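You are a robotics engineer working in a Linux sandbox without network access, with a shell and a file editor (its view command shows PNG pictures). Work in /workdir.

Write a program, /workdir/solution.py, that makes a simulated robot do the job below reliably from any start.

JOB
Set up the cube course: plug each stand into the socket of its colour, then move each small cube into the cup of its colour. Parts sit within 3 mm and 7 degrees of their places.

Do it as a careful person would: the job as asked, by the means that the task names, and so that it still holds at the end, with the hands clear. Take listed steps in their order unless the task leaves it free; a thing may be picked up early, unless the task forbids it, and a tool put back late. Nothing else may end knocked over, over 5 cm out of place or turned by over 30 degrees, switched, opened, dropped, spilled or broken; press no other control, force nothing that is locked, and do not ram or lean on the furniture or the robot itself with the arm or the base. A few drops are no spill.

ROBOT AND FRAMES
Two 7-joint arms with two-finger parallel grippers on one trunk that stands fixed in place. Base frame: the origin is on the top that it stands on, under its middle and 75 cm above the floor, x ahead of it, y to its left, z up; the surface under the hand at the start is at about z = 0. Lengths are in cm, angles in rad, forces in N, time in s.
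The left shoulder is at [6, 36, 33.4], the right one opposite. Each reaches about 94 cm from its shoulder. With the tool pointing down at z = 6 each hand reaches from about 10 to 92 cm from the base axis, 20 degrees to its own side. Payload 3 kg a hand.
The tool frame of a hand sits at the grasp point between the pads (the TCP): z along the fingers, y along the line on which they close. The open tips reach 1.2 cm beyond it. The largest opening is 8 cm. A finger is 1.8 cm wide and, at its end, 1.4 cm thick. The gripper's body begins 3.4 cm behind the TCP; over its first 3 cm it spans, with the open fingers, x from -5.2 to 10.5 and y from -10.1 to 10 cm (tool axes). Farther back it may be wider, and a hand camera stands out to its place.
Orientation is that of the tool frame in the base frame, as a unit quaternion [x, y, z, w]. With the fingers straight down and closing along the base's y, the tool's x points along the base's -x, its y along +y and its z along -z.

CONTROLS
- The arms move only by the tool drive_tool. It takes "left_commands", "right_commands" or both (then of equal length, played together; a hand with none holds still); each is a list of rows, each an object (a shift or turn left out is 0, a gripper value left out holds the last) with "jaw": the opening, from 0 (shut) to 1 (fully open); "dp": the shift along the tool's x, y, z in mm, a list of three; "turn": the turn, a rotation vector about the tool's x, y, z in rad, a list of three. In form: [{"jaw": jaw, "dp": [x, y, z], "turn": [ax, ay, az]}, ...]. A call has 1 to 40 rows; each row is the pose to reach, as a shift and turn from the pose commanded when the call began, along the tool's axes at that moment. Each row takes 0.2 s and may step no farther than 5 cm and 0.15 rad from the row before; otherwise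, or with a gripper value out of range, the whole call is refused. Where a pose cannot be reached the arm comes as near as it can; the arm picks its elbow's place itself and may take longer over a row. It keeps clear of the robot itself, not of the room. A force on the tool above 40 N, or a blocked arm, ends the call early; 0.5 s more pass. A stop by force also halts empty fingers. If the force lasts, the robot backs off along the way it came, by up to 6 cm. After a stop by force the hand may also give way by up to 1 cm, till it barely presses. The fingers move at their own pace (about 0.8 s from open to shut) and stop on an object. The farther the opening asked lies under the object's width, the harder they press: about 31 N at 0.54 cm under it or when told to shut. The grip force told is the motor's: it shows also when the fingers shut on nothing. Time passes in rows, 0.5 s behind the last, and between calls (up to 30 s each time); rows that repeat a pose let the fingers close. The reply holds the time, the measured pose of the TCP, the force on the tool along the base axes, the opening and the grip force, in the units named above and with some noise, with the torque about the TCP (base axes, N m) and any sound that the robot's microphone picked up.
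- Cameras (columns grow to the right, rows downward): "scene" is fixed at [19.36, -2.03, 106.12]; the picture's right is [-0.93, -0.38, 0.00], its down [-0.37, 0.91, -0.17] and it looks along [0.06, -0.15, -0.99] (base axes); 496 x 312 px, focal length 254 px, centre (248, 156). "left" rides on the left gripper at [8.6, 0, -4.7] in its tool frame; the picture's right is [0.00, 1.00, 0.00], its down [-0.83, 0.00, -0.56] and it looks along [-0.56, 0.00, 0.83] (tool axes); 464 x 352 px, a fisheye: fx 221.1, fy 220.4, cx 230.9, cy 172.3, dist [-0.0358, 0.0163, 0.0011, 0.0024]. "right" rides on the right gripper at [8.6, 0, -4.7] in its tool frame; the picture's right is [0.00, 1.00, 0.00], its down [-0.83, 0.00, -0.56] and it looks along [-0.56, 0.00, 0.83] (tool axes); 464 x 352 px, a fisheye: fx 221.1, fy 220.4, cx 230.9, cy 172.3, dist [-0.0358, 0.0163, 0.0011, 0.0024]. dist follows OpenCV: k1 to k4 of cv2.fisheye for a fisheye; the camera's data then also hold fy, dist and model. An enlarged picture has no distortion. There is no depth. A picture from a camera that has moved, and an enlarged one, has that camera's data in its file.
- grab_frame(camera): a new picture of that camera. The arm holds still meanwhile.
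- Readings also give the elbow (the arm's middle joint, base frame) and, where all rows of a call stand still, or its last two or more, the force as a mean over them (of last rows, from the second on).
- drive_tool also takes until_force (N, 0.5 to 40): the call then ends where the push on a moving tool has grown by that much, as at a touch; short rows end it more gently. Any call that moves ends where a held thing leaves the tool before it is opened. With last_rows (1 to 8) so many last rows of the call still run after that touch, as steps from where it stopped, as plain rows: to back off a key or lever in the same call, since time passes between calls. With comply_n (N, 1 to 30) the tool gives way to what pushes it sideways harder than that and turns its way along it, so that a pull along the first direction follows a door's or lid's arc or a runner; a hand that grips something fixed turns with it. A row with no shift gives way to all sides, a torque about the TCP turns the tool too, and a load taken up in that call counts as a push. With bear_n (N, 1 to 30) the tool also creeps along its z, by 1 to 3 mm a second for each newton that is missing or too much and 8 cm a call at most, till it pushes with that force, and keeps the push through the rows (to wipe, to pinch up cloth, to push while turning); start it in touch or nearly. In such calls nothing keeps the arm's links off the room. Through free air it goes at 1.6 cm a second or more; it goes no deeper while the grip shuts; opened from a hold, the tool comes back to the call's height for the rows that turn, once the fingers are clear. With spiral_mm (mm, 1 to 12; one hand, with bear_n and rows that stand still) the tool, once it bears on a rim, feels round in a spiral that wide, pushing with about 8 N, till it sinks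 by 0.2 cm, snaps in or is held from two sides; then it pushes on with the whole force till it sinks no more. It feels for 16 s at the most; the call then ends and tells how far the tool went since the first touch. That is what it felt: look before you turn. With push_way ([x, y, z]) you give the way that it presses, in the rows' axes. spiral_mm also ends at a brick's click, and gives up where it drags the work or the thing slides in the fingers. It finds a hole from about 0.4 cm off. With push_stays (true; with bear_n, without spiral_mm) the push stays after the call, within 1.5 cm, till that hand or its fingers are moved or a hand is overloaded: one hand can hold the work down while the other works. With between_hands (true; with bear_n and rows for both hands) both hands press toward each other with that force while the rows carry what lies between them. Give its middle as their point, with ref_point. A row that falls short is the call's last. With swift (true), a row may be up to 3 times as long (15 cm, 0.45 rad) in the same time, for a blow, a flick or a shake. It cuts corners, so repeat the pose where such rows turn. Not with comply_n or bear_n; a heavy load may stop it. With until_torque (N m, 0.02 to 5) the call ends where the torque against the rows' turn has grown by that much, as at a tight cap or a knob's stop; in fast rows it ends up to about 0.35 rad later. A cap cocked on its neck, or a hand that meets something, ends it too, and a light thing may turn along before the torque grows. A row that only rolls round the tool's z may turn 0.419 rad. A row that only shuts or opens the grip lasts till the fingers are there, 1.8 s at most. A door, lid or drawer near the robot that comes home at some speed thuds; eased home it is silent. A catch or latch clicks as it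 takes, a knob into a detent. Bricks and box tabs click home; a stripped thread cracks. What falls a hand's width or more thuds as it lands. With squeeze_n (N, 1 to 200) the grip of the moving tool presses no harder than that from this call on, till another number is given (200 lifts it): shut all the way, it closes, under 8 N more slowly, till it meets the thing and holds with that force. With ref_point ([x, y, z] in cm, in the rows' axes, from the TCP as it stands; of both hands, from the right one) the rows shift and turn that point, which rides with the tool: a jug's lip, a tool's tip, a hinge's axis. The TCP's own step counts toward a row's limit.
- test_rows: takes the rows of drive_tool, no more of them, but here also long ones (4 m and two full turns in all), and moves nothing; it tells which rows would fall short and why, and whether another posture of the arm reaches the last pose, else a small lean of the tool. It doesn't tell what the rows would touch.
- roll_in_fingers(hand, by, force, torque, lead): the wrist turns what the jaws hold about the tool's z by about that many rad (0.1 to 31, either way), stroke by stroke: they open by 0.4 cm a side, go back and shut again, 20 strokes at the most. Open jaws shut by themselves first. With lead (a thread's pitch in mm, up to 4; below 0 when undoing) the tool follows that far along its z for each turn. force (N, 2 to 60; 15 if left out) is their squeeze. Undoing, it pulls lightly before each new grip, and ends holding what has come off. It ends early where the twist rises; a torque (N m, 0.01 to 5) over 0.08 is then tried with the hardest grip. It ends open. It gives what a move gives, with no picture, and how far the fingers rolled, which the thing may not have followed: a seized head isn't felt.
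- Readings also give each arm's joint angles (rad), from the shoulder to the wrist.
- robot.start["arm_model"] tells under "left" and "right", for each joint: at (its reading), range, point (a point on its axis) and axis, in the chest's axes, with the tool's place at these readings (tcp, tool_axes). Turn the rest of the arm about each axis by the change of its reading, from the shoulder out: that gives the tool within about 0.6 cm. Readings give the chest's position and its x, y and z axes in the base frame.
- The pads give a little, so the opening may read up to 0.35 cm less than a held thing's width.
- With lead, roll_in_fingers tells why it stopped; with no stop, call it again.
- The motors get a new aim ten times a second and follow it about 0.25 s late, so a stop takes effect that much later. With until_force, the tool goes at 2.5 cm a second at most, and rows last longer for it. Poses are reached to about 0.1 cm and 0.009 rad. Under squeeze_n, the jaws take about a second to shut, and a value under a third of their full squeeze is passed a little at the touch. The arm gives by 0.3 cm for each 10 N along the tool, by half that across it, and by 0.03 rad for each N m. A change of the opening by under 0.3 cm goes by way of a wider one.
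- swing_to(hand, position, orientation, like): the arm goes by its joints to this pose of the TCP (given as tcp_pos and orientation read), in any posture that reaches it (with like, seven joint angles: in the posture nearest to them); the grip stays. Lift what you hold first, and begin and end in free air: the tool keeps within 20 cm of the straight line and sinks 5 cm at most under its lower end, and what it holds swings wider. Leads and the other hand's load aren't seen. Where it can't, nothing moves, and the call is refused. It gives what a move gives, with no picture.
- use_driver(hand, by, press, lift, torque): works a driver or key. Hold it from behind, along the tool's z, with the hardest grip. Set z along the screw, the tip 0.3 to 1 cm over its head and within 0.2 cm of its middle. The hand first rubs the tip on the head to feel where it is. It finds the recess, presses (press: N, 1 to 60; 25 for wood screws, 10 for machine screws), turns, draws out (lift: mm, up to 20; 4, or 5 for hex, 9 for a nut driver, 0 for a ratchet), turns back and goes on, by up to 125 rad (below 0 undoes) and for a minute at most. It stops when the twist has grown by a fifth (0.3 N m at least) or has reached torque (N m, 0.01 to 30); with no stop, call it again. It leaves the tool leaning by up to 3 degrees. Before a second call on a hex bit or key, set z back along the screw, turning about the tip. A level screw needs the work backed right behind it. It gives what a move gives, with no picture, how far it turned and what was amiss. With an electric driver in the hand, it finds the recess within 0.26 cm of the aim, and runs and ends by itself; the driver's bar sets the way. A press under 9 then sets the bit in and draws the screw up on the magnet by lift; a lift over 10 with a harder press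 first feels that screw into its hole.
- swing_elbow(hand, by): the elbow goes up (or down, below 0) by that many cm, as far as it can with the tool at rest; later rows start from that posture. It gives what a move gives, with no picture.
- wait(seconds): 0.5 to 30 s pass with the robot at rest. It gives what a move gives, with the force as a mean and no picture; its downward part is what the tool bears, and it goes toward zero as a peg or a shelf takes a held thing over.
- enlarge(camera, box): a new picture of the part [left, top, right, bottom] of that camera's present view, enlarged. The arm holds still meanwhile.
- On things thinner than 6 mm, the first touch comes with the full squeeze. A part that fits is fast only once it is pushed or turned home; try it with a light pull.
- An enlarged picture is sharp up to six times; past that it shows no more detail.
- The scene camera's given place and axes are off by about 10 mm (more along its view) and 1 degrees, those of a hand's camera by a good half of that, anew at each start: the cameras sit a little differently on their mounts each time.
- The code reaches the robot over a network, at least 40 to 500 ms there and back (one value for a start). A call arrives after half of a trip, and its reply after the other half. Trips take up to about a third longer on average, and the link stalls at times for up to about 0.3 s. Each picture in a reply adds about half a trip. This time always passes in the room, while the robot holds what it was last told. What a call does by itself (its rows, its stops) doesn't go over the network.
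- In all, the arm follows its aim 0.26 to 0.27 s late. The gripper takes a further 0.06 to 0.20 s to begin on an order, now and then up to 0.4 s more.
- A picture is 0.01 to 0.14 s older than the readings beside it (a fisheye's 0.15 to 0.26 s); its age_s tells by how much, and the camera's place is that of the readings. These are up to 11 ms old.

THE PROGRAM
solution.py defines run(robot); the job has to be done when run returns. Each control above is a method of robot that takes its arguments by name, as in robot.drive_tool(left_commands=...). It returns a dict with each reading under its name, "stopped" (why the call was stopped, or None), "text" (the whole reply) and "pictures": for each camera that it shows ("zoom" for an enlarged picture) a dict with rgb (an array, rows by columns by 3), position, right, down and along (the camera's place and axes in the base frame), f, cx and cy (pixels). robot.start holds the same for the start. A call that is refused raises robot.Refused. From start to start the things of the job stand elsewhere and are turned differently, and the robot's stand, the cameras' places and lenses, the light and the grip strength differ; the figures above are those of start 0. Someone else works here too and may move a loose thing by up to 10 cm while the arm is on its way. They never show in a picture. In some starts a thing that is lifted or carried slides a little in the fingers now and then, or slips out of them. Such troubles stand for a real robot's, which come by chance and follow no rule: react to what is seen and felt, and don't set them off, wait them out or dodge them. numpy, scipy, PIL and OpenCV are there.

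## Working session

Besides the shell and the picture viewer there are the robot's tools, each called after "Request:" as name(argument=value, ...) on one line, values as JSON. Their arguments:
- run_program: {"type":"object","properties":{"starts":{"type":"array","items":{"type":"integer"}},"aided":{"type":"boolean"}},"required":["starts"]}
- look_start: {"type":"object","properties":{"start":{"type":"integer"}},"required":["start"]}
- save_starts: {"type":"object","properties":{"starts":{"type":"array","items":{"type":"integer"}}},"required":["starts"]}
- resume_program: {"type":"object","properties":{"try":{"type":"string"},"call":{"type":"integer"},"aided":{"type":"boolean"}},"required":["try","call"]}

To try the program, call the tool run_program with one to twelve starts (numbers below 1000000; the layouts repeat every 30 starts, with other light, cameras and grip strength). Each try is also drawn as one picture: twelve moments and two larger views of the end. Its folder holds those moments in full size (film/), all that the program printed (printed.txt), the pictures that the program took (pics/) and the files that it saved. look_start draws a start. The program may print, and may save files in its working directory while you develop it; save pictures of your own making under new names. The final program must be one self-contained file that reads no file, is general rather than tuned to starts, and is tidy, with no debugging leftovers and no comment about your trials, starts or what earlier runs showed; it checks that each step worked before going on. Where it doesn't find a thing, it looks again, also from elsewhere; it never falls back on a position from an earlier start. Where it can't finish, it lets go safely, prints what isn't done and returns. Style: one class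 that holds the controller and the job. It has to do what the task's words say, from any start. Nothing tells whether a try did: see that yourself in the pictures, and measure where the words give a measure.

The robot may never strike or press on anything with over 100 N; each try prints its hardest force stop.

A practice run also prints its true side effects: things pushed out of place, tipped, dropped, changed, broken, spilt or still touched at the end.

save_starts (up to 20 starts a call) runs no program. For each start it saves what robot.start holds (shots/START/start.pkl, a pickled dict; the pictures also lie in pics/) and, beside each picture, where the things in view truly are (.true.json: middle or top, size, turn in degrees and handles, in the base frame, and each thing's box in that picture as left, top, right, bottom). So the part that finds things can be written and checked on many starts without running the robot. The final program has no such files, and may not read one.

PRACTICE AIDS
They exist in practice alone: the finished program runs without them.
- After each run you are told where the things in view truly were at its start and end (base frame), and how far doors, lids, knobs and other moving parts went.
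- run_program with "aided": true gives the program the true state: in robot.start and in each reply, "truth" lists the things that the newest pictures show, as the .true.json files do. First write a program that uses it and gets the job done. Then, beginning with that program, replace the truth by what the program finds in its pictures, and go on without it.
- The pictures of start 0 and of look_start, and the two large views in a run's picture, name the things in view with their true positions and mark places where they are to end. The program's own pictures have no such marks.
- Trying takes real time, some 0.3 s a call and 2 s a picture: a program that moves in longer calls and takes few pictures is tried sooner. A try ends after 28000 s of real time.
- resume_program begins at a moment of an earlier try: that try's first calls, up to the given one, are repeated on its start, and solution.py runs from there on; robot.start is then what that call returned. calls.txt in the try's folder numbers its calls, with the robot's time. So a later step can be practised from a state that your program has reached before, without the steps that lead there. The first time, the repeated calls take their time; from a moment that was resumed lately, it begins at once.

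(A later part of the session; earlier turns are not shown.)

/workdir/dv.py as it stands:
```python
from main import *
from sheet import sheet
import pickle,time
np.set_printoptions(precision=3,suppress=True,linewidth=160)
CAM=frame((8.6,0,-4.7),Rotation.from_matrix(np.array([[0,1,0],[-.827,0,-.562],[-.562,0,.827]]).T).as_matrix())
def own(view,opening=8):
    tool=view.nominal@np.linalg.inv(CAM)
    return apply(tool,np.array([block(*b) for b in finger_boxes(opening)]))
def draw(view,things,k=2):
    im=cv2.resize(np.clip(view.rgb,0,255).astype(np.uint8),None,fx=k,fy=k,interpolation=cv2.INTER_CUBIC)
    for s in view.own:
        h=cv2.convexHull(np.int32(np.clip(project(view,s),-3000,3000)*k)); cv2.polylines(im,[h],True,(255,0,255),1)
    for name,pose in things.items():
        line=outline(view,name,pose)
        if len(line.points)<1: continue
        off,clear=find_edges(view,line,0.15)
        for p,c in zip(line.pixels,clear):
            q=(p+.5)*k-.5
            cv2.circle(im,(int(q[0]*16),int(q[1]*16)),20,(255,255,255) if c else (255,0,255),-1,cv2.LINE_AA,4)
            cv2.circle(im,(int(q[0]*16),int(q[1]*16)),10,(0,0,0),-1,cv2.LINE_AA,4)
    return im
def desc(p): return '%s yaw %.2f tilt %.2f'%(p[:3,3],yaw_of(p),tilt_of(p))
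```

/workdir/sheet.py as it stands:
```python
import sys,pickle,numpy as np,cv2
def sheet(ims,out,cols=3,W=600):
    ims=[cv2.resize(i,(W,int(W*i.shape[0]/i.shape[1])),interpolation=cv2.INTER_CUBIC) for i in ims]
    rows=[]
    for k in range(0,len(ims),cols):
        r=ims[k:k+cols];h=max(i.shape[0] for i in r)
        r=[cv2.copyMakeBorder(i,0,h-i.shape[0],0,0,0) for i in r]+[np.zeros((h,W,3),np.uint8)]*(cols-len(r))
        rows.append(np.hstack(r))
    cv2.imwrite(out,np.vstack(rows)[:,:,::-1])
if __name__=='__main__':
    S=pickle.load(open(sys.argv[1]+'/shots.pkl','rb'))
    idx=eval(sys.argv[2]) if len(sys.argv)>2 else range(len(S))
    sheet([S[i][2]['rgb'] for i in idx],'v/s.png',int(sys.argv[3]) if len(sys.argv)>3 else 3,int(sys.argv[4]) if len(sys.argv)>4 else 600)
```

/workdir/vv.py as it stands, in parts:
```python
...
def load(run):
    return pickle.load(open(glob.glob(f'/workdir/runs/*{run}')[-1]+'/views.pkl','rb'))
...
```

```bash
cd /workdir && grep -n "" runs/017_start53/log.txt | sed -n '128,260p' | cut -c1-230
```

```text
128: <choose plan(left c0.5 drop0.00 grip[ 0.    0.   -0.35] pick [ 40.24 -27.7    6.28] y-178.3 t0.4 place [ 28.4  -14.91   6.93] y-90.2 t0.0)
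129: >pick plan(left c0.5 drop0.00 grip[ 0.    0.   -0.35] pick [ 40.24 -27.7    6.28] y-178.3 t0.4 place [ 28.4  -14.91   6.93] y-90.2 t0.0)
130:  #88 drive t152  [ 40.2  -27.73  12.3 ] y-178.1 t0.6 F [0.0, -0.1, -0.3] w 5.94 j3 0.38  
131:  #89 LOOK view20 f284
132:  track gs  [ 40.25 -27.68   6.67] y-88.3 t1.1 moved [0.01 0.02 0.05] 1.5 score 0.84/1.00 [ 0.21 -0.09  0.04 -0.17]
133:  #90 drive t154  [ 40.27 -27.63   9.28] y-178.5 t0.1 F [-0.1, -0.7, -0.9] w 5.94 j3 0.38  
134:  #91 drive t156 {'until_force': 5} [ 40.22 -27.76   6.3 ] y-178.1 t0.1 F [-0.3, -0.5, 0.3] w 5.94 j3 0.36  
135:  #92 drive t158  [ 40.22 -27.76   6.31] y-178.1 t0.1 F [-0.1, 0.1, -0.3] w 4.67 j3 0.36  
136:  #93 drive t159  [ 40.4  -27.86  12.3 ] y-178.1 t0.1 F [0.5, 0.1, 0.2] w 4.67 j3 0.39  
137: >place [1] cp
138:  >hover_over [1]
139:   #95 drive t166  [ 28.32 -14.79  12.83] y-90.3 t0.2 F [-0.4, 0.2, -0.4] w 4.66 j3 0.19  
140:  <hover_over plan(left c0.0 drop0.00 grip[ 0.03 -0.   -0.36] pick - place [ 28.4  -14.94   6.92] y-90.2 t0.1)
141:  #96 LOOK view21 f192
142:  grip [ 0.08 -0.06  0.07] change [ 0.05 -0.06  0.44] [-0.12 -0.47  0.2 ] score 0.93/0.82 [ 0.29 -0.01  0.12 -0.4 ] | base [-0.03  0.05 -0.  ] 0.05 score 0.82/0.54
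143:  >lower [ 28.43 -14.95   7.35] y-90.0 t0.4 1.40 0.00
144:   #97 drive t167  [ 28.46 -15.    10.39] y-89.8 t0.3 F [1.2, 0.1, 0.1] w 4.66 j3 0.18  
145:   #98 drive t169 {'until_force': 5} [ 28.5  -14.99   9.17] y-89.8 t0.3 F [-0.6, 0.6, -0.5] w 4.66 j3 0.17  
146:   #99 drive t170 {'until_force': 6} [ 28.37 -14.88   9.27] y-90.3 t0.3 F [-0.2, 0.4, -0.1] w 4.66 j3 0.17  
147:   #100 drive t171 {'until_force': 6} [ 28.48 -14.99   9.11] y-89.7 t0.4 F [-0.4, 0.2, -0.2] w 4.66 j3 0.17  
148:   #101 drive t172 {'until_force': 6} [ 28.31 -14.88   9.31] y-90.3 t0.4 F [0.4, 1.2, -0.1] w 4.66 j3 0.17  
149:   #102 drive t174 {'until_force': 12} [ 28.45 -15.04   7.35] y-90.3 t0.4 F [-0.4, 0.8, 1.1] w 4.66 j3 0.17 STOP stopped in row 2 (left hand): the force on the tool changed by as much as was asked; the c 
150:  <lower True
151:  >release [ 28.37 -14.87   7.28] y-0.2 t0.0
152:   #103 drive t176  [ 28.45 -15.04   7.34] y-90.3 t0.4 F [0.0, -0.5, -0.1] w 5.98 j3 0.17  
153:   #104 drive t177  [ 28.41 -15.19  13.26] y-90.3 t0.4 F [0.8, -0.8, 0.3] w 5.98 j3 0.20  
154:   #105 LOOK view22 f287
155:   track gs  [ 28.37 -14.89   7.31] y-0.5 t0.4 moved [ 0.   -0.02  0.02] 0.5 score 0.99/0.78 [-0. -0. -0.  0.]
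156:>move rs
157: >study rs
158:  #107 drive t181  [44.34 -7.   15.46] y-114.9 t28.7 F [-0.3, -0.1, -0.7] w 7.98 j3 0.63  
159:  #108 LOOK view23 f436
160:  track rs  [ 40.56 -14.84   5.5 ] y88.3 t0.5 moved [-0.01  0.15  0.18] 0.7 score 0.94/1.00 [ 0.49 -0.49]
161: >choose <generator object cheapest at 
162: <choose plan(left c0.3 drop0.00 grip[ 0.   -0.   -0.35] pick [ 40.56 -14.84   5.15] y-91.7 t0.5 place [ 19.6  -14.88   5.73] y179.8 t0.0)
163: >pick plan(left c0.3 drop0.00 grip[ 0.   -0.   -0.35] pick [ 40.56 -14.84   5.15] y-91.7 t0.5 place [ 19.6  -14.88   5.73] y179.8 t0.0)
164:  #110 drive t185  [ 40.4  -14.96  11.18] y-91.6 t0.6 F [0.1, -0.1, -0.5] w 5.96 j3 0.15  
165:  #111 LOOK view24 f273
166:  track rs  [ 40.54 -14.87   5.48] y88.4 t0.8 moved [-0.02 -0.03 -0.02] 0.5 score 0.96/1.00 [ 0.16 -0.16]
167:  #112 drive t188  [ 40.58 -14.96   8.22] y-91.8 t0.3 F [-0.6, 0.0, -0.2] w 5.96 j3 0.14  
168:  #113 drive t190 {'until_force': 5} [ 40.59 -14.76   5.11] y-91.8 t0.3 F [0.7, 1.2, 0.2] w 5.96 j3 0.10  
169:  #114 drive t191 {'until_force': 6} [ 40.45 -14.86   5.14] y-91.1 t0.3 F [0.1, -0.3, 0.0] w 5.96 j3 0.10  
170:  #115 drive t192  [ 40.46 -14.86   5.13] y-91.1 t0.3 F [-1.0, -0.9, 0.3] w 4.71 j3 0.10  
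171:  #116 drive t194  [ 40.49 -14.72  11.08] y-91.1 t0.5 F [0.7, 0.7, 0.3] w 4.71 j3 0.12  
172: >place [2] cp
173:  >hover_over [2]
174:   #118 drive t200  [ 19.65 -14.79  11.76] y179.9 t0.5 F [-0.2, 0.9, 0.2] w 4.71 j3 0.44  
175:  <hover_over plan(left c0.3 drop0.00 grip[-0.01  0.   -0.35] pick - place [ 19.61 -14.88   5.72] y179.8 t0.2)
176:  #119 LOOK view25 f144
177:  grip [-0.11 -0.05 -0.31] change [-0.1  -0.05  0.04] [-0.03 -0.69 -0.14] score 0.96/0.82 [ 0.41 -0.41] | base [-0.01  0.01 -0.  ] 0.17 score 0.83/0.58
178:  >lower [ 19.73 -14.92   5.77] y179.5 t0.9 1.40 0.00
179:   #120 drive t202  [ 19.86 -14.85   8.78] y179.4 t1.1 F [-0.5, 0.4, -0.9] w 4.71 j3 0.40  
180:   #121 drive t204 {'until_force': 5} [ 19.65 -14.93   7.58] y179.4 t0.9 F [-0.5, 0.5, 0.3] w 4.71 j3 0.38  
181:   #122 drive t205 {'until_force': 6} [ 19.77 -15.03   7.69] y179.4 t0.9 F [0.5, 0.5, -0.9] w 4.71 j3 0.38  
182:   #123 drive t206 {'until_force': 6} [ 19.66 -14.94   7.57] y179.4 t0.9 F [-0.4, 0.3, -0.5] w 4.71 j3 0.38  
183:   #124 drive t207 {'until_force': 6} [ 19.66 -14.95   7.56] y179.9 t1.0 F [0.8, 0.2, -0.2] w 4.71 j3 0.38  
184:   #125 drive t209 {'until_force': 12} [ 19.67 -14.97   5.73] y179.4 t0.9 F [-0.7, 0.6, 0.1] w 4.71 j3 0.36 STOP stopped in row 2 (left hand): the force on the tool changed by as much as was asked; the c 
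185:  <lower True
186:  >release [ 19.61 -14.86   6.08] y-0.3 t0.0
187:   #126 drive t211  [ 19.67 -14.97   5.72] y179.4 t0.9 F [-0.4, 0.4, -0.6] w 5.99 j3 0.36  
188:   #127 drive t212  [ 19.63 -14.84  11.68] y179.4 t0.9 F [-0.1, -0.5, -0.9] w 5.99 j3 0.46  
189:   #128 LOOK view26 f272
190:   track rs  [ 19.66 -14.95   6.  ] y-0.5 t0.2 moved [ 0.04 -0.09 -0.1 ] 0.3 score 0.99/0.93 [ 0.02 -0.02]
191:>move bs
192: >choose <generator object cheapest at 
193:  #129 drive t215  [ 19.56 -14.93  23.85] y179.4 t0.9 F [1.0, -1.2, 0.8] w 5.99 j3 0.57  
194:  #130 swing t218  [44.67 28.22 37.77] y-40.1 t0.5 F [0.5, -0.9, 0.8] w 5.99 j3 -0.00  
195:  #131 swing t221  [ 49.67 -40.37  31.13] y34.3 t0.5 F [-0.5, -0.1, 0.0] w 8.02 j3 -0.01  
196: <choose plan(right c14.4 drop0.00 grip[-0.99  0.    0.44] pick [ 45.15 -27.17   3.73] y-42.9 t41.7 place [ 24.94 -22.5    9.2 ] y179.8 t50.0)
197: >pick plan(right c14.4 drop0.00 grip[-0.99  0.    0.44] pick [ 45.15 -27.17   3.73] y-42.9 t41.7 place [ 24.94 -22.5    9.2 ] y179.8 t50.0)
198:  #133 drive t227  [ 45.13 -27.32   9.74] y-42.5 t41.7 F [0.5, -0.6, -1.0] w 6.04 j3 0.14  
199:  #134 LOOK view27 f299
200:  track bs  [ 45.48 -27.59   2.76] y-32.3 t89.5 moved [ 0.06 -0.03  0.  ] 1.2 score 0.97/1.00 
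201:  #135 drive t229  [ 45.23 -27.23   6.81] y-42.3 t41.1 F [-0.6, 0.4, -0.6] w 6.04 j3 0.14  
202:  #136 drive t231 {'until_force': 5} [ 45.23 -27.13   3.82] y-42.3 t41.1 F [-0.1, 0.0, -0.6] w 6.04 j3 0.14  
203:  #137 drive t233  [ 45.23 -27.13   3.82] y-42.3 t41.1 F [0.5, -0.4, 0.3] w 4.69 j3 0.14  
204:  #138 drive t235  [ 45.17 -26.93   9.78] y-42.3 t41.1 F [-0.6, -0.4, -0.7] w 4.69 j3 0.14  
205: >place [4] cp
206:  >hover_over [4]
207:   #139 test: right hand would fall short: row 5, 6, 7 (row 5: the arm would meet the robot's body; short by 0.8 cm and 1.047 rad; another posture of the arm reaches the last pose)
208:   !! RuntimeError("the blue stand can't be put down as it is held")
209:  !! RuntimeError("the blue stand can't be put down as it is held")
210: !! RuntimeError("the blue stand can't be put down as it is held")
211:>recover
212: >resting_places bs
213:  #141 drive t242  [ 47.25 -13.98  28.32] y74.5 t10.2 F [-1.2, -0.1, -0.2] w 4.69 j3 0.34  
214:  #142 LOOK view28 f253
215: <resting_places [16]
216: >place [16]
217:  >hover_over [16]
218:   !! RuntimeError("the blue stand can't be put down as it is held")
219:  !! RuntimeError("the blue stand can't be put down as it is held")
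220: #143 drive t253 {'until_force': 3} [ 47.37 -13.92   5.86] y74.5 t10.2 F [-0.4, 1.1, 0.9] w 4.69 j3 0.28 STOP stopped in row 9 (right hand): the force on the tool changed by as much as was asked; the  
221: >release [ 47.63 -12.99   5.18] y74.5 t60.1
222:  #144 drive t255  [ 47.36 -14.     5.85] y74.5 t10.2 F [-0.3, 0.6, 0.1] w 6.03 j3 0.28  
223:  #145 drive t256  [ 47.33 -13.91  11.85] y74.5 t10.0 F [0.0, -0.6, 0.5] w 6.03 j3 0.35  
224:  #146 LOOK view29 f294
225:  track rc MOVED [ 50.35 -16.71   4.04] y6.2 t0.2 moved [ 1.02  0.02 -0.01] 2.8 score 0.75/0.76 
226:  track bs  [ 47.02 -13.38   5.02] y80.9 t60.0 moved [-0.61 -0.39 -0.18] 6.7 score 0.67/1.00 
227:>move bs
228: >choose <generator object cheapest at 
229: <choose plan(right c8.4 drop0.00 grip[-1.51  0.    0.55] pick [ 46.84 -14.5    6.15] y81.1 t25.0 place [ 25.53 -22.5    9.27] y179.8 t35.0)
230: >pick plan(right c8.4 drop0.00 grip[-1.51  0.    0.55] pick [ 46.84 -14.5    6.15] y81.1 t25.0 place [ 25.53 -22.5    9.27] y179.8 t35.0)
231:  #148 drive t260  [ 46.87 -14.68  12.14] y81.2 t25.0 F [0.5, 0.0, -0.1] w 6.03 j3 0.33  
232:  #149 LOOK view30 f349
233:  track bs  [ 47.06 -13.33   5.  ] y80.7 t61.4 moved [ 0.04  0.06 -0.02] 1.4 score 0.63/1.00 
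234:  #150 drive t262  [ 46.9  -14.46   9.16] y81.3 t26.3 F [-0.5, 0.2, 0.0] w 6.03 j3 0.30  
235:  #151 drive t264 {'until_force': 5} [ 46.81 -14.37   6.07] y80.6 t26.2 F [-0.8, 0.3, 0.3] w 6.03 j3 0.28  
236:  #152 drive t265  [ 46.8  -14.38   6.07] y80.6 t26.2 F [1.4, -0.1, -0.6] w 4.65 j3 0.28  
237:  #153 drive t267  [ 46.72 -14.4   12.  ] y80.6 t26.2 F [0.7, 0.3, -0.6] w 4.65 j3 0.33  
238: >place [4] cp
239:  >hover_over [4]
240:   #155 drive t272  [ 35.3  -17.88  16.57] y133.4 t6.2 F [-0.3, 1.0, 0.2] w 0.01 j3 0.10 STOP stopped in row 19 (right hand): the held thing left the tool; the commanded pose is now th 
241:   >forget bs
242:   !! RuntimeError('the blue stand is not between the fingers')
243:  !! RuntimeError('the blue stand is not between the fingers')
244: !! RuntimeError('the blue stand is not between the fingers')
245:>recover
246: #156 drive t273  [ 35.32 -17.87  16.56] y133.3 t6.0 F [-0.6, 0.1, 0.1] w 5.94 j3 0.10  
247: #157 drive t274  [ 35.27 -17.88  17.52] y133.3 t6.0 F [-0.2, 0.2, -0.4] w 5.94 j3 0.10  
248:>search bs
249: #159 drive t278  [ 34.19 -17.17  22.69] y79.2 t10.3 F [0.6, 0.3, 0.3] w 7.97 j3 0.46  
250: #160 LOOK view31 f256
251: locate bs [31] ev 0.38 [ 36.01 -14.03   2.5 ] y171.0 t89.0 0.5s
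252:>move ys
253: >choose <generator object cheapest at 
254: <choose plan(right c8.4 drop0.00 grip[-0.4   0.   -0.22] pick [ 38.04 -30.4    3.73] y14.0 t34.7 place [ 28.55 -30.11   8.07] y179.8 t35.0)
255: >pick plan(right c8.4 drop0.00 grip[-0.4   0.   -0.22] pick [ 38.04 -30.4    3.73] y14.0 t34.7 place [ 28.55 -30.11   8.07] y179.8 t35.0)
256:  #162 drive t285  [ 37.9  -30.43   9.65] y14.0 t34.9 F [-0.4, 0.1, 0.5] w 5.93 j3 0.32  
257:  #163 LOOK view32 f296
258:  track ys  [ 38.49 -30.37   3.59] y15.9 t69.8 moved [-0.   -0.07 -0.1 ] 0.3 score 0.95/1.00 [ 2.54 -2.54]
259:  #164 drive t287  [ 38.19 -30.3    6.72] y14.0 t34.9 F [0.7, 0.4, -0.1] w 5.93 j3 0.30  
260:  #165 drive t290 {'until_force': 5} [ 37.96 -30.66   3.69] y14.0 t34.9 F [0.3, 0.2, -0.3] w 5.93 j3 0.31  
```

View /workdir/runs/017_start53/film.png

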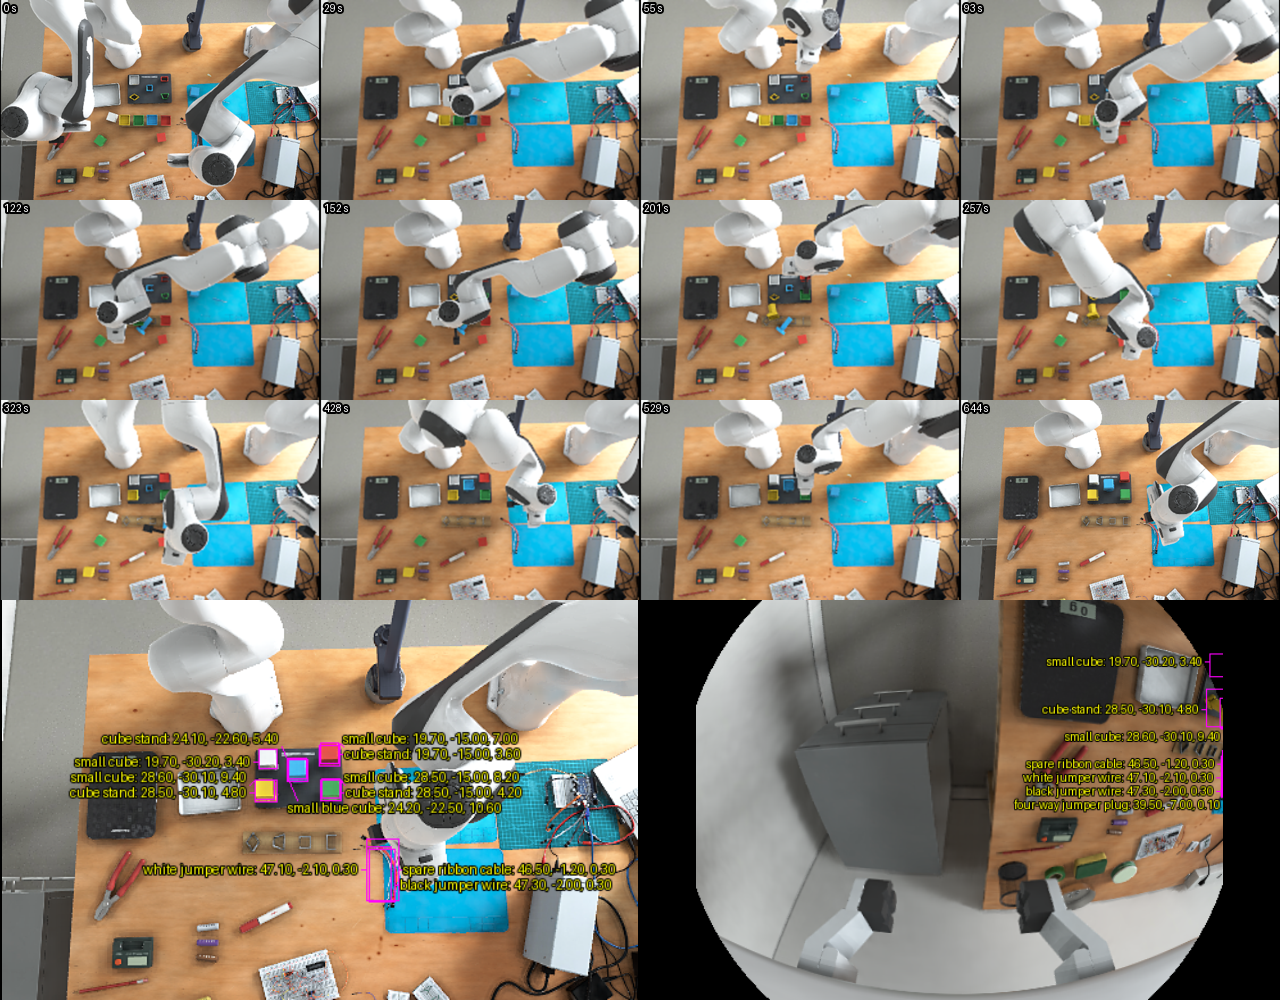

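```bash
cd /workdir && for d in runs/01[3-7]_*; do python - $d <<'PY'
import sys,re,os
p=sys.argv[1]+'/log.txt'
if not os.path.exists(p): sys.exit()
cur='';out=[];n=0
for l in open(p):
    t=l.strip()
    if t.startswith('>move'): cur=t.split()[1]
    if t.startswith('>pick'): n+=1
    if 'left the tool' in t: out.append('%d:%s OUT'%(n,cur))
    if t.startswith('grip'):
        v=[float(x) for x in re.findall(r'-?\d+\.\d*',t.split('change')[1].split('score')[0])]
        if max(map(abs,v[:3]))>0.25: out.append('%d:%s %s'%(n,cur,v[:3]))
if out: print(sys.argv[1][5:],out)
PY
done
```

```text
015_start31 ['3:ys OUT', '8:wc [1.63, 0.03, 0.26]', '9:wc [1.79, 0.06, 0.34]', '16:wc [-0.01, -0.01, 0.38]']
015_start32 ['5:wc [0.02, -0.26, 0.03]', '7:rc [0.11, -0.27, -0.09]', '10:yc [0.09, -0.27, -0.09]']
015_start35 ['3:gs [-0.01, 0.04, 0.49]']
015_start40 ['6:rc [0.02, -0.29, -0.08]', '8:gc [0.02, -0.29, -0.07]', '11:yc [0.02, -0.3, -0.08]']
015_start48 ['5:wc [-0.0, 0.06, 0.54]']
016_start37 ['4:rs [-0.02, -0.03, 0.32]']
016_start49 ['2:ys [-0.07, -0.02, 0.4]']
017_start52 ['2:ys [-0.02, 0.08, 0.45]', '3:gs OUT']
017_start53 ['1:bs OUT', '2:ys OUT', '3:gs [0.05, -0.06, 0.44]', '6:bs OUT', '9:bs [0.38, -0.04, -0.46]']
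017_start56 ['4:rs [0.09, 0.01, 0.65]']
017_start57 ['1:bs OUT', '2:ys OUT']
```

```bash
cd /workdir && grep -n "" runs/017_start53/log.txt | sed -n '260,420p' | cut -c1-200 | grep -v "^[0-9]*: *#[0-9]* drive t[0-9]*  \[" | head -90; grep -n "" runs/017_start53/log.txt | grep -A32 "drop0.80 grip\[-1.35 -0.    0.35\] pick \[35" | tail -5
```

```text
260:  #165 drive t290 {'until_force': 5} [ 37.96 -30.66   3.69] y14.0 t34.9 F [0.3, 0.2, -0.3] w 5.93 j3 0.31  
261:  #166 drive t291 {'until_force': 6} [ 38.07 -30.43   3.55] y13.8 t35.0 F [-0.7, 0.1, 0.2] w 5.93 j3 0.31  
264: >place [2] cp
265:  >hover_over [2]
268:  <hover_over plan(right c4.7 drop0.00 grip[-0.33 -0.   -0.27] pick - place [ 28.47 -30.11   8.07] y179.8 t34.9)
269:  #172 LOOK view33 f173
270:  grip [-0.44 -0.02 -0.16] change [-0.11 -0.02  0.11] [0.01 1.06 0.1 ] score 0.90/0.94 [ 2.06 -2.06] | base [ 0.1  -0.04 -0.01] 0.12 score 0.71/0.74
271:  >lower [ 28.73 -30.16   8.08] y-179.9 t36.0 1.40 0.00
273:   #174 drive t309 {'until_force': 5} [ 28.65 -30.15   9.84] y-179.6 t36.1 F [-0.2, -0.1, -0.2] w 4.7 j3 0.78  
274:   #175 drive t310 {'until_force': 6} [ 28.77 -30.16   9.83] y179.8 t36.1 F [0.2, -0.5, -0.4] w 4.7 j3 0.78  
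275:   #176 drive t312 {'until_force': 12} [ 28.83 -30.2    7.98] y179.9 t36.4 F [-0.2, -0.7, 1.8] w 4.7 j3 0.76 STOP stopped in row 2 (right hand): the force on the tool changed by as much as was ask
276:  <lower True
277:  >release [ 28.47 -30.14   8.46] y180.0 t0.0
280:   #179 LOOK view34 f208
281:   track ys  [ 28.51 -30.19   8.33] y-179.4 t0.6 moved [ 0.03 -0.05 -0.15] 0.9 score 0.95/0.87 [ 0.55 -0.55]
282:>move bs
283: >choose <generator object cheapest at 
284: >put_aside bs
285:  >resting_places bs
287:   #182 LOOK view35 f252
288:  <resting_places [32]
289:  >choose <generator object cheapest at 
290:   #183 swing t327  [ 49.62 -40.39  31.1 ] y34.7 t0.4 F [-0.2, -0.3, -0.8] w 7.99 j3 -0.00  
291:  <choose plan(right c15.7 drop0.00 grip[-0.7   0.    0.35] pick [ 36.71 -14.14   2.84] y171.6 t1.1 place [ 62.64 -10.7    2.74] y81.6 t1.1)
292:  >pick plan(right c15.7 drop0.00 grip[-0.7   0.    0.35] pick [ 36.71 -14.14   2.84] y171.6 t1.1 place [ 62.64 -10.7    2.74] y81.6 t1.1)
294:   #186 LOOK view36 f200
295:   track bs  [ 35.97 -14.01   2.47] y170.5 t89.4 moved [-0.04  0.03 -0.03] 1.0 score 0.95/1.00 
297:   #188 drive t340 {'until_force': 5} [ 36.68 -14.09   2.96] y170.7 t0.7 F [1.2, 0.7, 1.5] w 5.97 j3 0.07  
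300:  >place [32]
301:   >hover_over [32]
303:   <hover_over plan(right c15.0 drop0.00 grip[-0.71  0.    0.5 ] pick - place [ 62.64 -10.71   2.89] y81.6 t1.1)
304:   #193 LOOK view37 f248
305:   grip [-0.67 -0.02  0.49] change [ 0.04 -0.02 -0.01] [-0.32  0.43  0.04] score 0.86/0.88  | base [0. 0. 0.] 0.00 score 0.00/0.00
306:   >lower [ 62.62 -10.67   2.88] y81.7 t1.6 0.00 0.00
308:    #195 drive t352 {'until_force': 5} [ 62.72 -10.69   3.14] y81.6 t1.8 F [-0.5, 0.2, -0.3] w 4.71 j3 -0.14  
309:    #196 drive t354 {'until_force': 6} [ 62.66 -10.57   3.35] y81.6 t1.5 F [-0.3, 0.0, -0.4] w 4.71 j3 -0.14  
310:    #197 drive t355 {'until_force': 6} [ 62.67 -10.79   3.42] y81.6 t1.5 F [-0.8, 0.0, -0.9] w 4.71 j3 -0.14  
311:    #198 drive t356 {'until_force': 6} [ 62.65 -10.71   3.29] y81.6 t2.0 F [-1.1, -0.7, -0.2] w 4.71 j3 -0.14  
312:    #199 drive t357 {'until_force': 3} [ 62.5  -10.69   2.88] y81.6 t1.7 F [-0.8, 0.3, 1.0] w 4.71 j3 -0.13 STOP stopped in row 1 (right hand): the force on the tool changed by as much as was aske
313:   >release [ 62.75 -10.     2.41] y81.0 t89.0
316:    #202 LOOK view38 f202
317:    track bs  [62.63 -9.94  2.2 ] y81.1 t87.6 moved [-0.12  0.06 -0.23] 1.5 score 0.78/1.00 
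318:>move bs
319: >choose <generator object cheapest at 
320: <choose plan(right c11.4 drop0.00 grip[-0.99  0.    0.44] pick [ 62.55 -10.45   3.15] y81.3 t37.6 place [ 24.94 -22.5    9.2 ] y179.8 t50.0)
321: >pick plan(right c11.4 drop0.00 grip[-0.99  0.    0.44] pick [ 62.55 -10.45   3.15] y81.3 t37.6 place [ 24.94 -22.5    9.2 ] y179.8 t50.0)
323:  #205 LOOK view39 f305
324:  track bs  [62.64 -9.94  2.05] y81.1 t83.7 moved [ 0.01  0.   -0.15] 3.9 score 0.77/1.00 
326:  #207 drive t368 {'until_force': 5} [ 62.67 -10.5    3.  ] y81.0 t33.5 F [0.1, 0.3, 0.8] w 5.99 j3 -0.36  
327:  #208 drive t369 {'until_force': 6} [ 62.55 -10.54   2.99] y81.6 t34.0 F [0.5, -0.2, -0.1] w 5.99 j3 -0.36  
330: >place [4] cp
331:  >hover_over [4]
333:  <hover_over plan(right c6.8 drop0.00 grip[-1.06  0.    0.42] pick - place [ 24.98 -22.5    9.14] y179.8 t49.7)
334:  #213 LOOK view40 f108
335:  grip [-0.68 -0.04 -0.04] change [ 0.38 -0.04 -0.46] [-0.2  -4.54  0.34] score 0.90/0.91  | base [ 0.13 -0.06 -0.02] 0.19 score 0.70/0.76
336:  >hover_over [4]
338:  <hover_over plan(right c6.0 drop0.00 grip[-0.68 -0.04 -0.04] pick - place [ 24.43 -22.53   9.17] y-179.9 t45.1)
339:  #216 LOOK view41 f130
340:  grip [-0.66 -0.04 -0.06] change [ 0.02 -0.01 -0.02] [-0.06 -0.21  0.06] score 0.88/0.92  | base [ 0.14 -0.04 -0.02] 0.18 score 0.73/0.69
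341:  >lower [ 24.54 -22.58   9.15] y-179.7 t44.9 1.40 0.00
343:   #218 drive t387 {'until_force': 5} [ 24.56 -22.47  11.02] y-179.6 t44.8 F [-0.5, -0.6, -0.5] w 4.71 j3 -0.33  
344:   #219 drive t388 {'until_force': 6} [ 24.57 -22.48  11.01] y-179.6 t45.3 F [0.4, 0.5, -0.6] w 4.71 j3 -0.33  
345:   #220 drive t389 {'until_force': 6} [ 24.53 -22.64  10.98] y179.9 t44.8 F [0.4, -0.1, -0.3] w 4.71 j3 -0.33  
346:   #221 drive t390 {'until_force': 6} [ 24.54 -22.63  10.97] y-179.4 t44.8 F [0.2, -0.4, 0.4] w 4.71 j3 -0.33  
347:   #222 drive t392 {'until_force': 12} [ 24.53 -22.52   9.06] y-179.6 t45.2 F [0.0, -1.1, 1.0] w 4.71 j3 -0.32 STOP stopped in row 2 (right hand): the force on the tool changed by as much as was a
348:  <lower True
349:  >release [ 24.11 -22.54   9.66] y-180.0 t0.0
352:   #225 LOOK view42 f193
353:   track bs  [ 24.07 -22.56   9.54] y-179.0 t0.4 moved [-0.04 -0.02 -0.14] 1.1 score 0.93/0.81 
354:>move wc
355: >choose <generator object cheapest at 
356: >put_aside wc
357:  >resting_places wc
359:   #228 LOOK view43 f258
360:  <resting_places [16]
361:  >choose <generator object cheapest at 
362:  <choose plan(right c0.2 drop0.00 grip[-0.    0.   -0.55] pick [ 38.09 -40.82   3.52] y69.8 t0.2 place [35.    5.    3.44] y89.8 t0.0)
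363:  >pick plan(right c0.2 drop0.00 grip[-0.    0.   -0.55] pick [ 38.09 -40.82   3.52] y69.8 t0.2 place [35.    5.    3.44] y89.8 t0.0)
365:   #231 LOOK view44 f280
366:   track wc  [ 38.12 -40.92   4.  ] y70.3 t0.5 moved [ 0.03 -0.1  -0.07] 0.6 score 0.81/1.00 
368:   #233 drive t416 {'until_force': 5} [ 38.13 -40.77   3.47] y70.3 t0.1 F [-0.3, 0.6, -0.4] w 5.29 j3 -0.01  
369:   #234 drive t417 {'until_force': 6} [ 38.14 -41.06   3.36] y70.3 t0.1 F [0.3, 0.7, -0.8] w 5.29 j3 -0.01  
370:   #235 drive t418 {'until_force': 6} [ 38.1  -40.93   3.47] y70.3 t0.1 F [-0.2, -0.6, 0.3] w 5.29 j3 -0.01  
373:  >place [16]
374:   >hover_over [16]
376:   <hover_over plan(right c0.0 drop0.00 grip[ 0.03 -0.   -0.53] pick - place [35.    5.03  3.46] y89.8 t0.3)
377:   #240 LOOK view45 f195
378:   grip [ 0.04 -0.02 -0.55] change [ 0.01 -0.02 -0.02] [-0.11  0.21 -0.22] score 1.00/0.87  | base [0. 0. 0.] 0.00 score 0.00/0.00
379:   >lower [34.98  5.04  3.44] y89.6 t0.1 0.00 0.00
381:    #242 drive t431 {'until_force': 5} [35.12  5.13  3.95] y89.7 t0.3 F [-0.3, 0.2, -0.4] w 3.94 j3 0.07  
425:   #273 drive t483 {'until_force': 6} [ 20.92 -30.24   7.32] y179.5 t0.6 F [0.1, 0.5, -0.1] w 3.93 j3 0.44  
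426:   #274 drive t484 {'until_force': 6} [ 20.82 -30.13   7.32] y179.5 t0.6 F [0.0, -0.3, -0.6] w 3.93 j3 0.44  
427:   #275 drive t486 {'until_force': 6} [ 20.92 -30.15   7.3 ] y179.7 t0.6 F [-0.1, -1.0, 0.2] w 3.93 j3 0.44  
428:   #276 drive t487 {'until_force': 3} [ 21.04 -30.2    6.6 ] y179.0 t0.5 F [0.6, -0.3, -0.1] w 3.93 j3 0.44 STOP stopped in row 2 (left hand): the force on the tool changed by as much as was asked; the c 
429:  <lower False
```

```bash
cd /workdir && grep -n "" runs/017_start53/log.txt | sed -n '400,470p' | cut -c1-210; for d in runs/01[67]_*; do grep -H -A12 ">lower .* 1.00 0.[48]0" $d/log.txt | grep -E "until_force': 3|<lower|>lower" | cut -c6-170; done
```

```text
400:  track wc  [35.    5.04  4.26] y89.6 t0.3 moved [-0.06  0.04  0.11] 0.4 score 1.00/1.00 
401:  #257 drive t457  [34.98  6.49  7.69] y-90.5 t0.1 F [-0.2, 0.0, 1.0] w 5.27 j3 0.03  
402:  #258 drive t460 {'until_force': 5} [34.95  6.41  4.58] y-90.5 t0.1 F [-0.2, -0.5, -0.3] w 5.27 j3 -0.02  
403:  #259 drive t461  [34.96  6.41  4.6 ] y-90.5 t0.1 F [-0.6, -0.1, 0.6] w 3.93 j3 -0.02  
404:  #260 drive t462  [35.06  6.52 10.59] y-90.4 t0.1 F [0.1, -0.3, 0.6] w 3.93 j3 -0.02  
405: >place [4] cp
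406:  >hover_over [4]
407:   #262 drive t470  [ 20.84 -30.14  12.82] y179.7 t0.3 F [0.0, 0.7, 0.6] w 3.93 j3 0.47  
408:  <hover_over plan(left c3.5 drop0.80 grip[-1.37  0.    0.34] pick - place [ 20.92 -30.09   6.62] y179.8 t0.1)
409:  #263 LOOK view48 f142
410:  grip [-1.31 -0.05  0.32] change [ 0.06 -0.05 -0.02] [-0.23 -0.15 -0.2 ] score 0.80/0.75  | base [ 0.12 -0.04 -0.  ] 0.55 score 0.73/0.42
411:  >lower [ 20.91 -30.16   6.6 ] y179.1 t0.3 1.00 0.80
412:   #264 drive t472  [ 20.79 -30.18   8.33] y179.2 t0.3 F [0.5, 0.0, -0.1] w 3.93 j3 0.44  
413:   #265 drive t474 {'until_force': 5} [ 20.92 -30.16   7.28] y179.3 t0.3 F [-0.3, 0.2, 0.0] w 3.93 j3 0.43  
414:   #266 drive t475 {'until_force': 3} [ 21.   -30.11   6.71] y178.9 t0.3 F [-0.2, -0.7, 0.3] w 3.93 j3 0.43 STOP stopped in row 2 (left hand): the force on the tool changed by as much as was asked; the c 
415:  <lower False
416:  #267 drive t476  [ 20.97 -30.07   9.62] y178.9 t0.3 F [0.3, -0.5, 0.6] w 3.93 j3 0.46  
417:  >hover_over [4]
418:   #269 drive t478  [ 20.93 -30.23  12.66] y179.7 t0.4 F [0.0, -1.2, -0.7] w 3.93 j3 0.48  
419:  <hover_over plan(left c3.5 drop0.80 grip[-1.31 -0.05  0.32] pick - place [ 20.86 -30.15   6.6 ] y179.6 t0.3)
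420:  #270 LOOK view49 f142
421:  grip [-1.31 -0.06  0.32] change [-0. -0.  0.] [-0.21  0.02  0.14] score 0.78/0.76  | base [ 0.07 -0.02  0.  ] 0.37 score 0.73/0.43
422:  >lower [ 20.89 -30.15   6.6 ] y179.4 t0.5 1.00 0.80
423:   #271 drive t481  [ 20.73 -30.05   8.28] y179.5 t0.6 F [-0.9, 0.1, 0.4] w 3.93 j3 0.45  
424:   #272 drive t482 {'until_force': 5} [ 20.82 -30.13   7.3 ] y179.0 t0.5 F [0.1, 0.6, -0.1] w 3.93 j3 0.45  
425:   #273 drive t483 {'until_force': 6} [ 20.92 -30.24   7.32] y179.5 t0.6 F [0.1, 0.5, -0.1] w 3.93 j3 0.44  
426:   #274 drive t484 {'until_force': 6} [ 20.82 -30.13   7.32] y179.5 t0.6 F [0.0, -0.3, -0.6] w 3.93 j3 0.44  
427:   #275 drive t486 {'until_force': 6} [ 20.92 -30.15   7.3 ] y179.7 t0.6 F [-0.1, -1.0, 0.2] w 3.93 j3 0.44  
428:   #276 drive t487 {'until_force': 3} [ 21.04 -30.2    6.6 ] y179.0 t0.5 F [0.6, -0.3, -0.1] w 3.93 j3 0.44 STOP stopped in row 2 (left hand): the force on the tool changed by as much as was asked; the c 
429:  <lower False
430:  #277 drive t488  [ 20.93 -30.22   9.7 ] y179.0 t0.5 F [0.5, 0.4, -0.1] w 3.93 j3 0.47  
431:  >hover_over [4]
432:   #279 drive t490  [ 20.95 -30.13  12.61] y179.9 t0.5 F [-1.4, -0.6, 0.0] w 3.93 j3 0.48  
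433:  <hover_over plan(left c3.5 drop0.80 grip[-1.31 -0.06  0.32] pick - place [ 20.87 -30.15   6.6 ] y179.8 t0.5)
434:  #280 LOOK view50 f142
435:  grip [-1.29 -0.06  0.3 ] change [ 0.03  0.   -0.02] [-0.2  -0.1  -0.17] score 0.79/0.76  | base [ 0.09 -0.03  0.  ] 0.43 score 0.75/0.42
436:  >lower [ 20.95 -30.08   6.58] y179.2 t0.7 1.00 0.80
437:   #281 drive t493  [ 20.91 -30.22   8.35] y179.0 t1.0 F [0.4, -0.3, -0.5] w 3.93 j3 0.46  
438:   #282 drive t494 {'until_force': 5} [ 20.93 -30.11   7.31] y179.0 t0.6 F [-0.1, -0.4, 0.3] w 3.93 j3 0.45  
439:   #283 drive t496 {'until_force': 3} [ 21.03 -30.13   6.51] y179.7 t0.7 F [-0.3, -2.2, -0.2] w 3.93 j3 0.44  
440:  >release [ 19.59 -30.08   5.48] y-0.6 t0.0
441:   #284 drive t497  [ 21.01 -30.03   6.48] y179.7 t0.7 F [-0.1, 0.6, -0.3] w 4.5 j3 0.44  
442:   #285 drive t498  [ 21.13 -29.84  12.75] y179.7 t0.7 F [-0.1, 0.3, -1.0] w 4.5 j3 0.49  
443:   #286 LOOK view51 f321
444:   track wc  [ 19.82 -30.18   5.52] y-0.2 t0.1 moved [ 0.23 -0.09  0.03] 0.4 score 0.93/0.63 
445:>move rc
446: >choose <generator object cheapest at 
447: <choose plan(left c0.1 drop0.00 grip[ 0.    0.   -0.55] pick [ 50.35 -16.71   3.49] y-83.8 t0.2 place [ 19.6  -14.88   8.53] y-90.2 t0.0)
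448: >pick plan(left c0.1 drop0.00 grip[ 0.    0.   -0.55] pick [ 50.35 -16.71   3.49] y-83.8 t0.2 place [ 19.6  -14.88   8.53] y-90.2 t0.0)
449:  #288 drive t507  [ 50.19 -16.83   9.09] y-84.1 t0.3 F [-0.1, 0.1, 0.2] w 5.33 j3 0.11  
450:  #289 LOOK view52 f250
451:  track rc  [ 50.43 -16.65   4.04] y5.8 t0.2 moved [ 0.08  0.06 -0.  ] 0.4 score 1.00/1.00 
452:  #290 drive t509  [ 50.52 -16.75   6.44] y-84.1 t0.3 F [-0.6, -0.8, 0.1] w 5.33 j3 0.11  
453:  #291 drive t511 {'until_force': 5} [ 50.36 -16.52   3.5 ] y-84.1 t0.4 F [-0.2, 0.7, 0.5] w 5.33 j3 0.10  
454:  #292 drive t512 {'until_force': 6} [ 50.45 -16.7    3.49] y-84.5 t0.3 F [0.1, 0.6, -0.3] w 5.33 j3 0.11  
455:  #293 drive t514  [ 50.47 -16.7    3.51] y-84.5 t0.3 F [0.0, -0.8, 0.1] w 3.94 j3 0.11  
456:  #294 drive t516  [ 50.55 -16.54   9.59] y-84.5 t0.3 F [-0.6, -0.7, 0.2] w 3.94 j3 0.13  
457: >place [4] rs
458:  >hover_over [4]
459:   #296 drive t520  [ 19.59 -15.13  14.5 ] y-89.8 t0.2 F [0.3, 0.3, -0.5] w 3.94 j3 0.30  
460:  <hover_over plan(left c0.1 drop0.00 grip[ 0.05 -0.   -0.53] pick - place [ 19.6  -14.94   8.55] y-90.2 t0.3)
461:  #297 LOOK view53 f142
462:  grip [ 0.04 -0.06 -0.54] change [-0.01 -0.06 -0.01] [-0.14  0.25  0.01] score 0.99/0.73  | base [ 0.07 -0.   -0.  ] 0.04 score 0.96/0.64
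463:  >lower [ 19.72 -14.93   8.54] y-90.1 t0.6 1.00 0.00
464:   #298 drive t522  [ 19.73 -15.04  11.11] y-90.4 t0.6 F [-0.3, 0.0, 0.1] w 3.94 j3 0.24  
465:   #299 drive t523 {'until_force': 5} [ 19.77 -14.8    9.9 ] y-90.4 t0.6 F [-0.4, -0.3, 0.3] w 3.94 j3 0.24  
466:   #300 drive t524 {'until_force': 6} [ 19.62 -14.93  10.07] y-89.8 t0.6 F [0.1, 0.7, -1.0] w 3.94 j3 0.24  
467:   #301 drive t526 {'until_force': 6} [ 19.72 -14.89  10.04] y-89.8 t0.8 F [-0.2, -0.5, 0.3] w 3.94 j3 0.24  
468:   #302 drive t527 {'until_force': 12} [ 19.7  -15.03   8.5 ] y-90.3 t0.5 F [0.0, 1.3, 5.6] w 3.94 j3 0.22  
469:  <lower True
470:  >release [ 19.66 -14.89   9.08] y-0.1 t0.0
016_start61/log.txt:  >lower [ 21.67 -35.08   6.51] y179.3 t0.4 1.00 0.80
016_start61/log.txt-   #174 drive t271 {'until_force': 3} [ 21.67 -35.07   6.52] y179.3 t0.7 F [-0.4, 0.0, 0.2] w 3.91 j3 0.78  
017_start53/log.txt:  >lower [ 20.91 -30.16   6.6 ] y179.1 t0.3 1.00 0.80
017_start53/log.txt-   #266 drive t475 {'until_force': 3} [ 21.   -30.11   6.71] y178.9 t0.3 F [-0.2, -0.7, 0.3] w 3.93 j3 0.43 STOP stopped in row 2 (left hand): th
017_start53/log.txt-  <lower False
017_start53/log.txt:  >lower [ 20.89 -30.15   6.6 ] y179.4 t0.5 1.00 0.80
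017_start53/log.txt-   #276 drive t487 {'until_force': 3} [ 21.04 -30.2    6.6 ] y179.0 t0.5 F [0.6, -0.3, -0.1] w 3.93 j3 0.44 STOP stopped in row 2 (left hand): th
017_start53/log.txt-  <lower False
017_start53/log.txt:  >lower [ 20.95 -30.08   6.58] y179.2 t0.7 1.00 0.80
017_start53/log.txt-   #283 drive t496 {'until_force': 3} [ 21.03 -30.13   6.51] y179.7 t0.7 F [-0.3, -2.2, -0.2] w 3.93 j3 0.44  
017_start66/log.txt:  >lower [ 20.89 -30.08   6.63] y179.9 t0.5 1.00 0.80
017_start66/log.txt-   #160 drive t260 {'until_force': 3} [ 20.92 -30.06   6.54] y-179.8 t0.3 F [-0.4, -0.4, 0.6] w 3.93 j3 0.43  
017_start68/log.txt:  >lower [ 20.95 -30.12   6.61] y-179.9 t0.2 1.00 0.80
017_start68/log.txt-   #138 drive t217 {'until_force': 3} [ 21.04 -30.12   6.46] y180.0 t0.5 F [-0.4, 0.4, -0.3] w 3.91 j3 0.43  
017_start91/log.txt:  >lower [ 21.62 -35.12   6.61] y179.9 t0.9 1.00 0.80
017_start91/log.txt-   #163 drive t267 {'until_force': 3} [ 21.56 -35.25   6.68] y179.9 t0.8 F [0.3, 0.8, -0.4] w 3.92 j3 0.75 STOP stopped in row 2 (left hand): the
017_start91/log.txt-  <lower False
017_start91/log.txt:  >lower [ 21.61 -35.12   6.58] y180.0 t1.1 1.00 0.80
017_start91/log.txt-   #172 drive t276 {'until_force': 3} [ 21.64 -35.14   6.63] y179.9 t0.8 F [0.7, 0.3, -0.2] w 3.92 j3 0.74 STOP stopped in row 2 (left hand): the
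017_start91/log.txt-  <lower False
017_start91/log.txt:  >lower [ 21.68 -35.01   6.6 ] y180.0 t1.0 1.00 0.80
017_start91/log.txt-   #181 drive t285 {'until_force': 3} [ 21.67 -35.06   6.59] y179.8 t1.6 F [-0.3, -1.0, 0.6] w 3.92 j3 0.73  
```

```bash
cd /workdir && cat t13.py && ls shots | head -40 && nproc && cat tr.py | head -40
```

```text
from tr import *
class J(CubeCourse):
    def __init__(s): s.things={}; s.hand='left'; s.held=None; s.failed_grasps=[]
for y in (-17.5,-22.5,-27.5):
    j=J(); j.things[PLATE]=frame((24,y,0))
    for n in STANDS: j.things[n]=j.homes(n)[0]
    W=CUBES[0]; j.things[W]=frame((48,-10,4),turn('z',20))
    t=time.time(); pl=list(itertools.islice(j.plans(W,[(0,h) for h in j.homes(W)]),40)); print(y,'%.1fs'%(time.time()-t),len(pl))
    seen=set()
    for p in pl:
        k=(p.hand,*p.place[:3,3].round(2),round(lean_of(p.place)),round(yaw_of(p.place[:3,:3]@DOWN)),p.drop)
        if k not in seen and len(seen)<5: seen.add(k); print('   ',k,'cost %.1f room %.2f'%(p.cost,clearance(p.place,4.5,j.cloud(W))))
0
1
10
11
12
13
14
15
16
17
18
19
2
20
21
22
23
24
25
26
27
28
29
3
4
5
6
7
8
9
2
from dv import *
import json
ORDER=[('white','cube'),('red','stand'),('red','cube'),('blue','stand'),('blue','cube'),('green','stand'),('green','cube'),('yellow','stand'),('yellow','cube')]
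def true_poses(s):
    T=[t for t in json.load(open(f'/workdir/shots/{s%30}/pics/000_scene.true.json'))['things'] if 'cube' in t['name'] and 'tray' not in t['name']]
    assert len(T)==9,(s,len(T))
    P={}
    for n,t in zip(ORDER,T):
        assert abs(t['size'][2]-height_of(n))<.01
        R=turn('z',t['yaw']+90)
        if t['tilt']>20: P[n]=None; P[n,'c']=np.array(t['centre']); continue
        P[n]=frame(t['centre'],R)@frame((0,0,height_of(n)/2))
    return P
```

```bash
cd /workdir && cat dv.py | head -20 && python - <<'PY'
import json
T=json.load(open('/workdir/shots/0/pics/000_scene.true.json'))
print(T.keys())
for t in T['things']: print(t['name'], t.get('centre'), t.get('size'), t.get('yaw'))
PY
```

```text
from main import *
from sheet import sheet
import pickle,time
np.set_printoptions(precision=3,suppress=True,linewidth=160)
CAM=frame((8.6,0,-4.7),Rotation.from_matrix(np.array([[0,1,0],[-.827,0,-.562],[-.562,0,.827]]).T).as_matrix())
def own(view,opening=8):
    tool=view.nominal@np.linalg.inv(CAM)
    return apply(tool,np.array([block(*b) for b in finger_boxes(opening)]))
def draw(view,things,k=2):
    im=cv2.resize(np.clip(view.rgb,0,255).astype(np.uint8),None,fx=k,fy=k,interpolation=cv2.INTER_CUBIC)
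    for s in view.own:
        h=cv2.convexHull(np.int32(np.clip(project(view,s),-3000,3000)*k)); cv2.polylines(im,[h],True,(255,0,255),1)
    for name,pose in things.items():
        line=outline(view,name,pose)
        if len(line.points)<1: continue
        off,clear=find_edges(view,line,0.15)
        for p,c in zip(line.pixels,clear):
            q=(p+.5)*k-.5
            cv2.circle(im,(int(q[0]*16),int(q[1]*16)),20,(255,255,255) if c else (255,0,255),-1,cv2.LINE_AA,4)
            cv2.circle(im,(int(q[0]*16),int(q[1]*16)),10,(0,0,0),-1,cv2.LINE_AA,4)
dict_keys(['time_s', 'things'])
small cube [42.9, -37.3, 2.0] [4.0, 4.0, 4.0] -158.0
cube stand [37.4, -10.7, 3.0] [4.7, 4.7, 4.8] 1.0
small cube [46.8, -18.5, 2.0] [4.0, 4.0, 4.0] 68.0
cube stand [37.5, -17.1, 4.8] [4.7, 4.7, 8.4] -89.0
small blue cube [29.9, 8.7, 2.2] [4.0, 4.0, 4.0] 92.0
cube stand [37.6, -23.5, 3.6] [4.7, 4.7, 6.0] -179.0
small cube [50.7, -48.8, 2.0] [4.0, 4.0, 4.0] 84.0
cube stand [37.7, -29.9, 4.2] [4.7, 4.7, 7.2] 1.0
small cube [48.2, -9.9, 2.0] [4.0, 4.0, 4.0] 15.0
parts scale [27.5, -61.5, 0.9] [17.0, 22.0, 1.8] -90.0
white jumper wire [47.1, 2.9, 0.3] None None
black jumper wire [47.3, 3.0, 0.3] None None
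spare ribbon cable [46.5, 3.8, 0.3] None None
pliers [49.7, -62.7, 0.8] [17.3, 4.0, 1.6] -30.0
four-way jumper socket [55.7, 4.5, 0.3] [1.8, 1.0, 0.3] -10.0
four-way jumper plug [39.5, -2.0, 0.1] [1.8, 1.0, 0.3] -121.0
```

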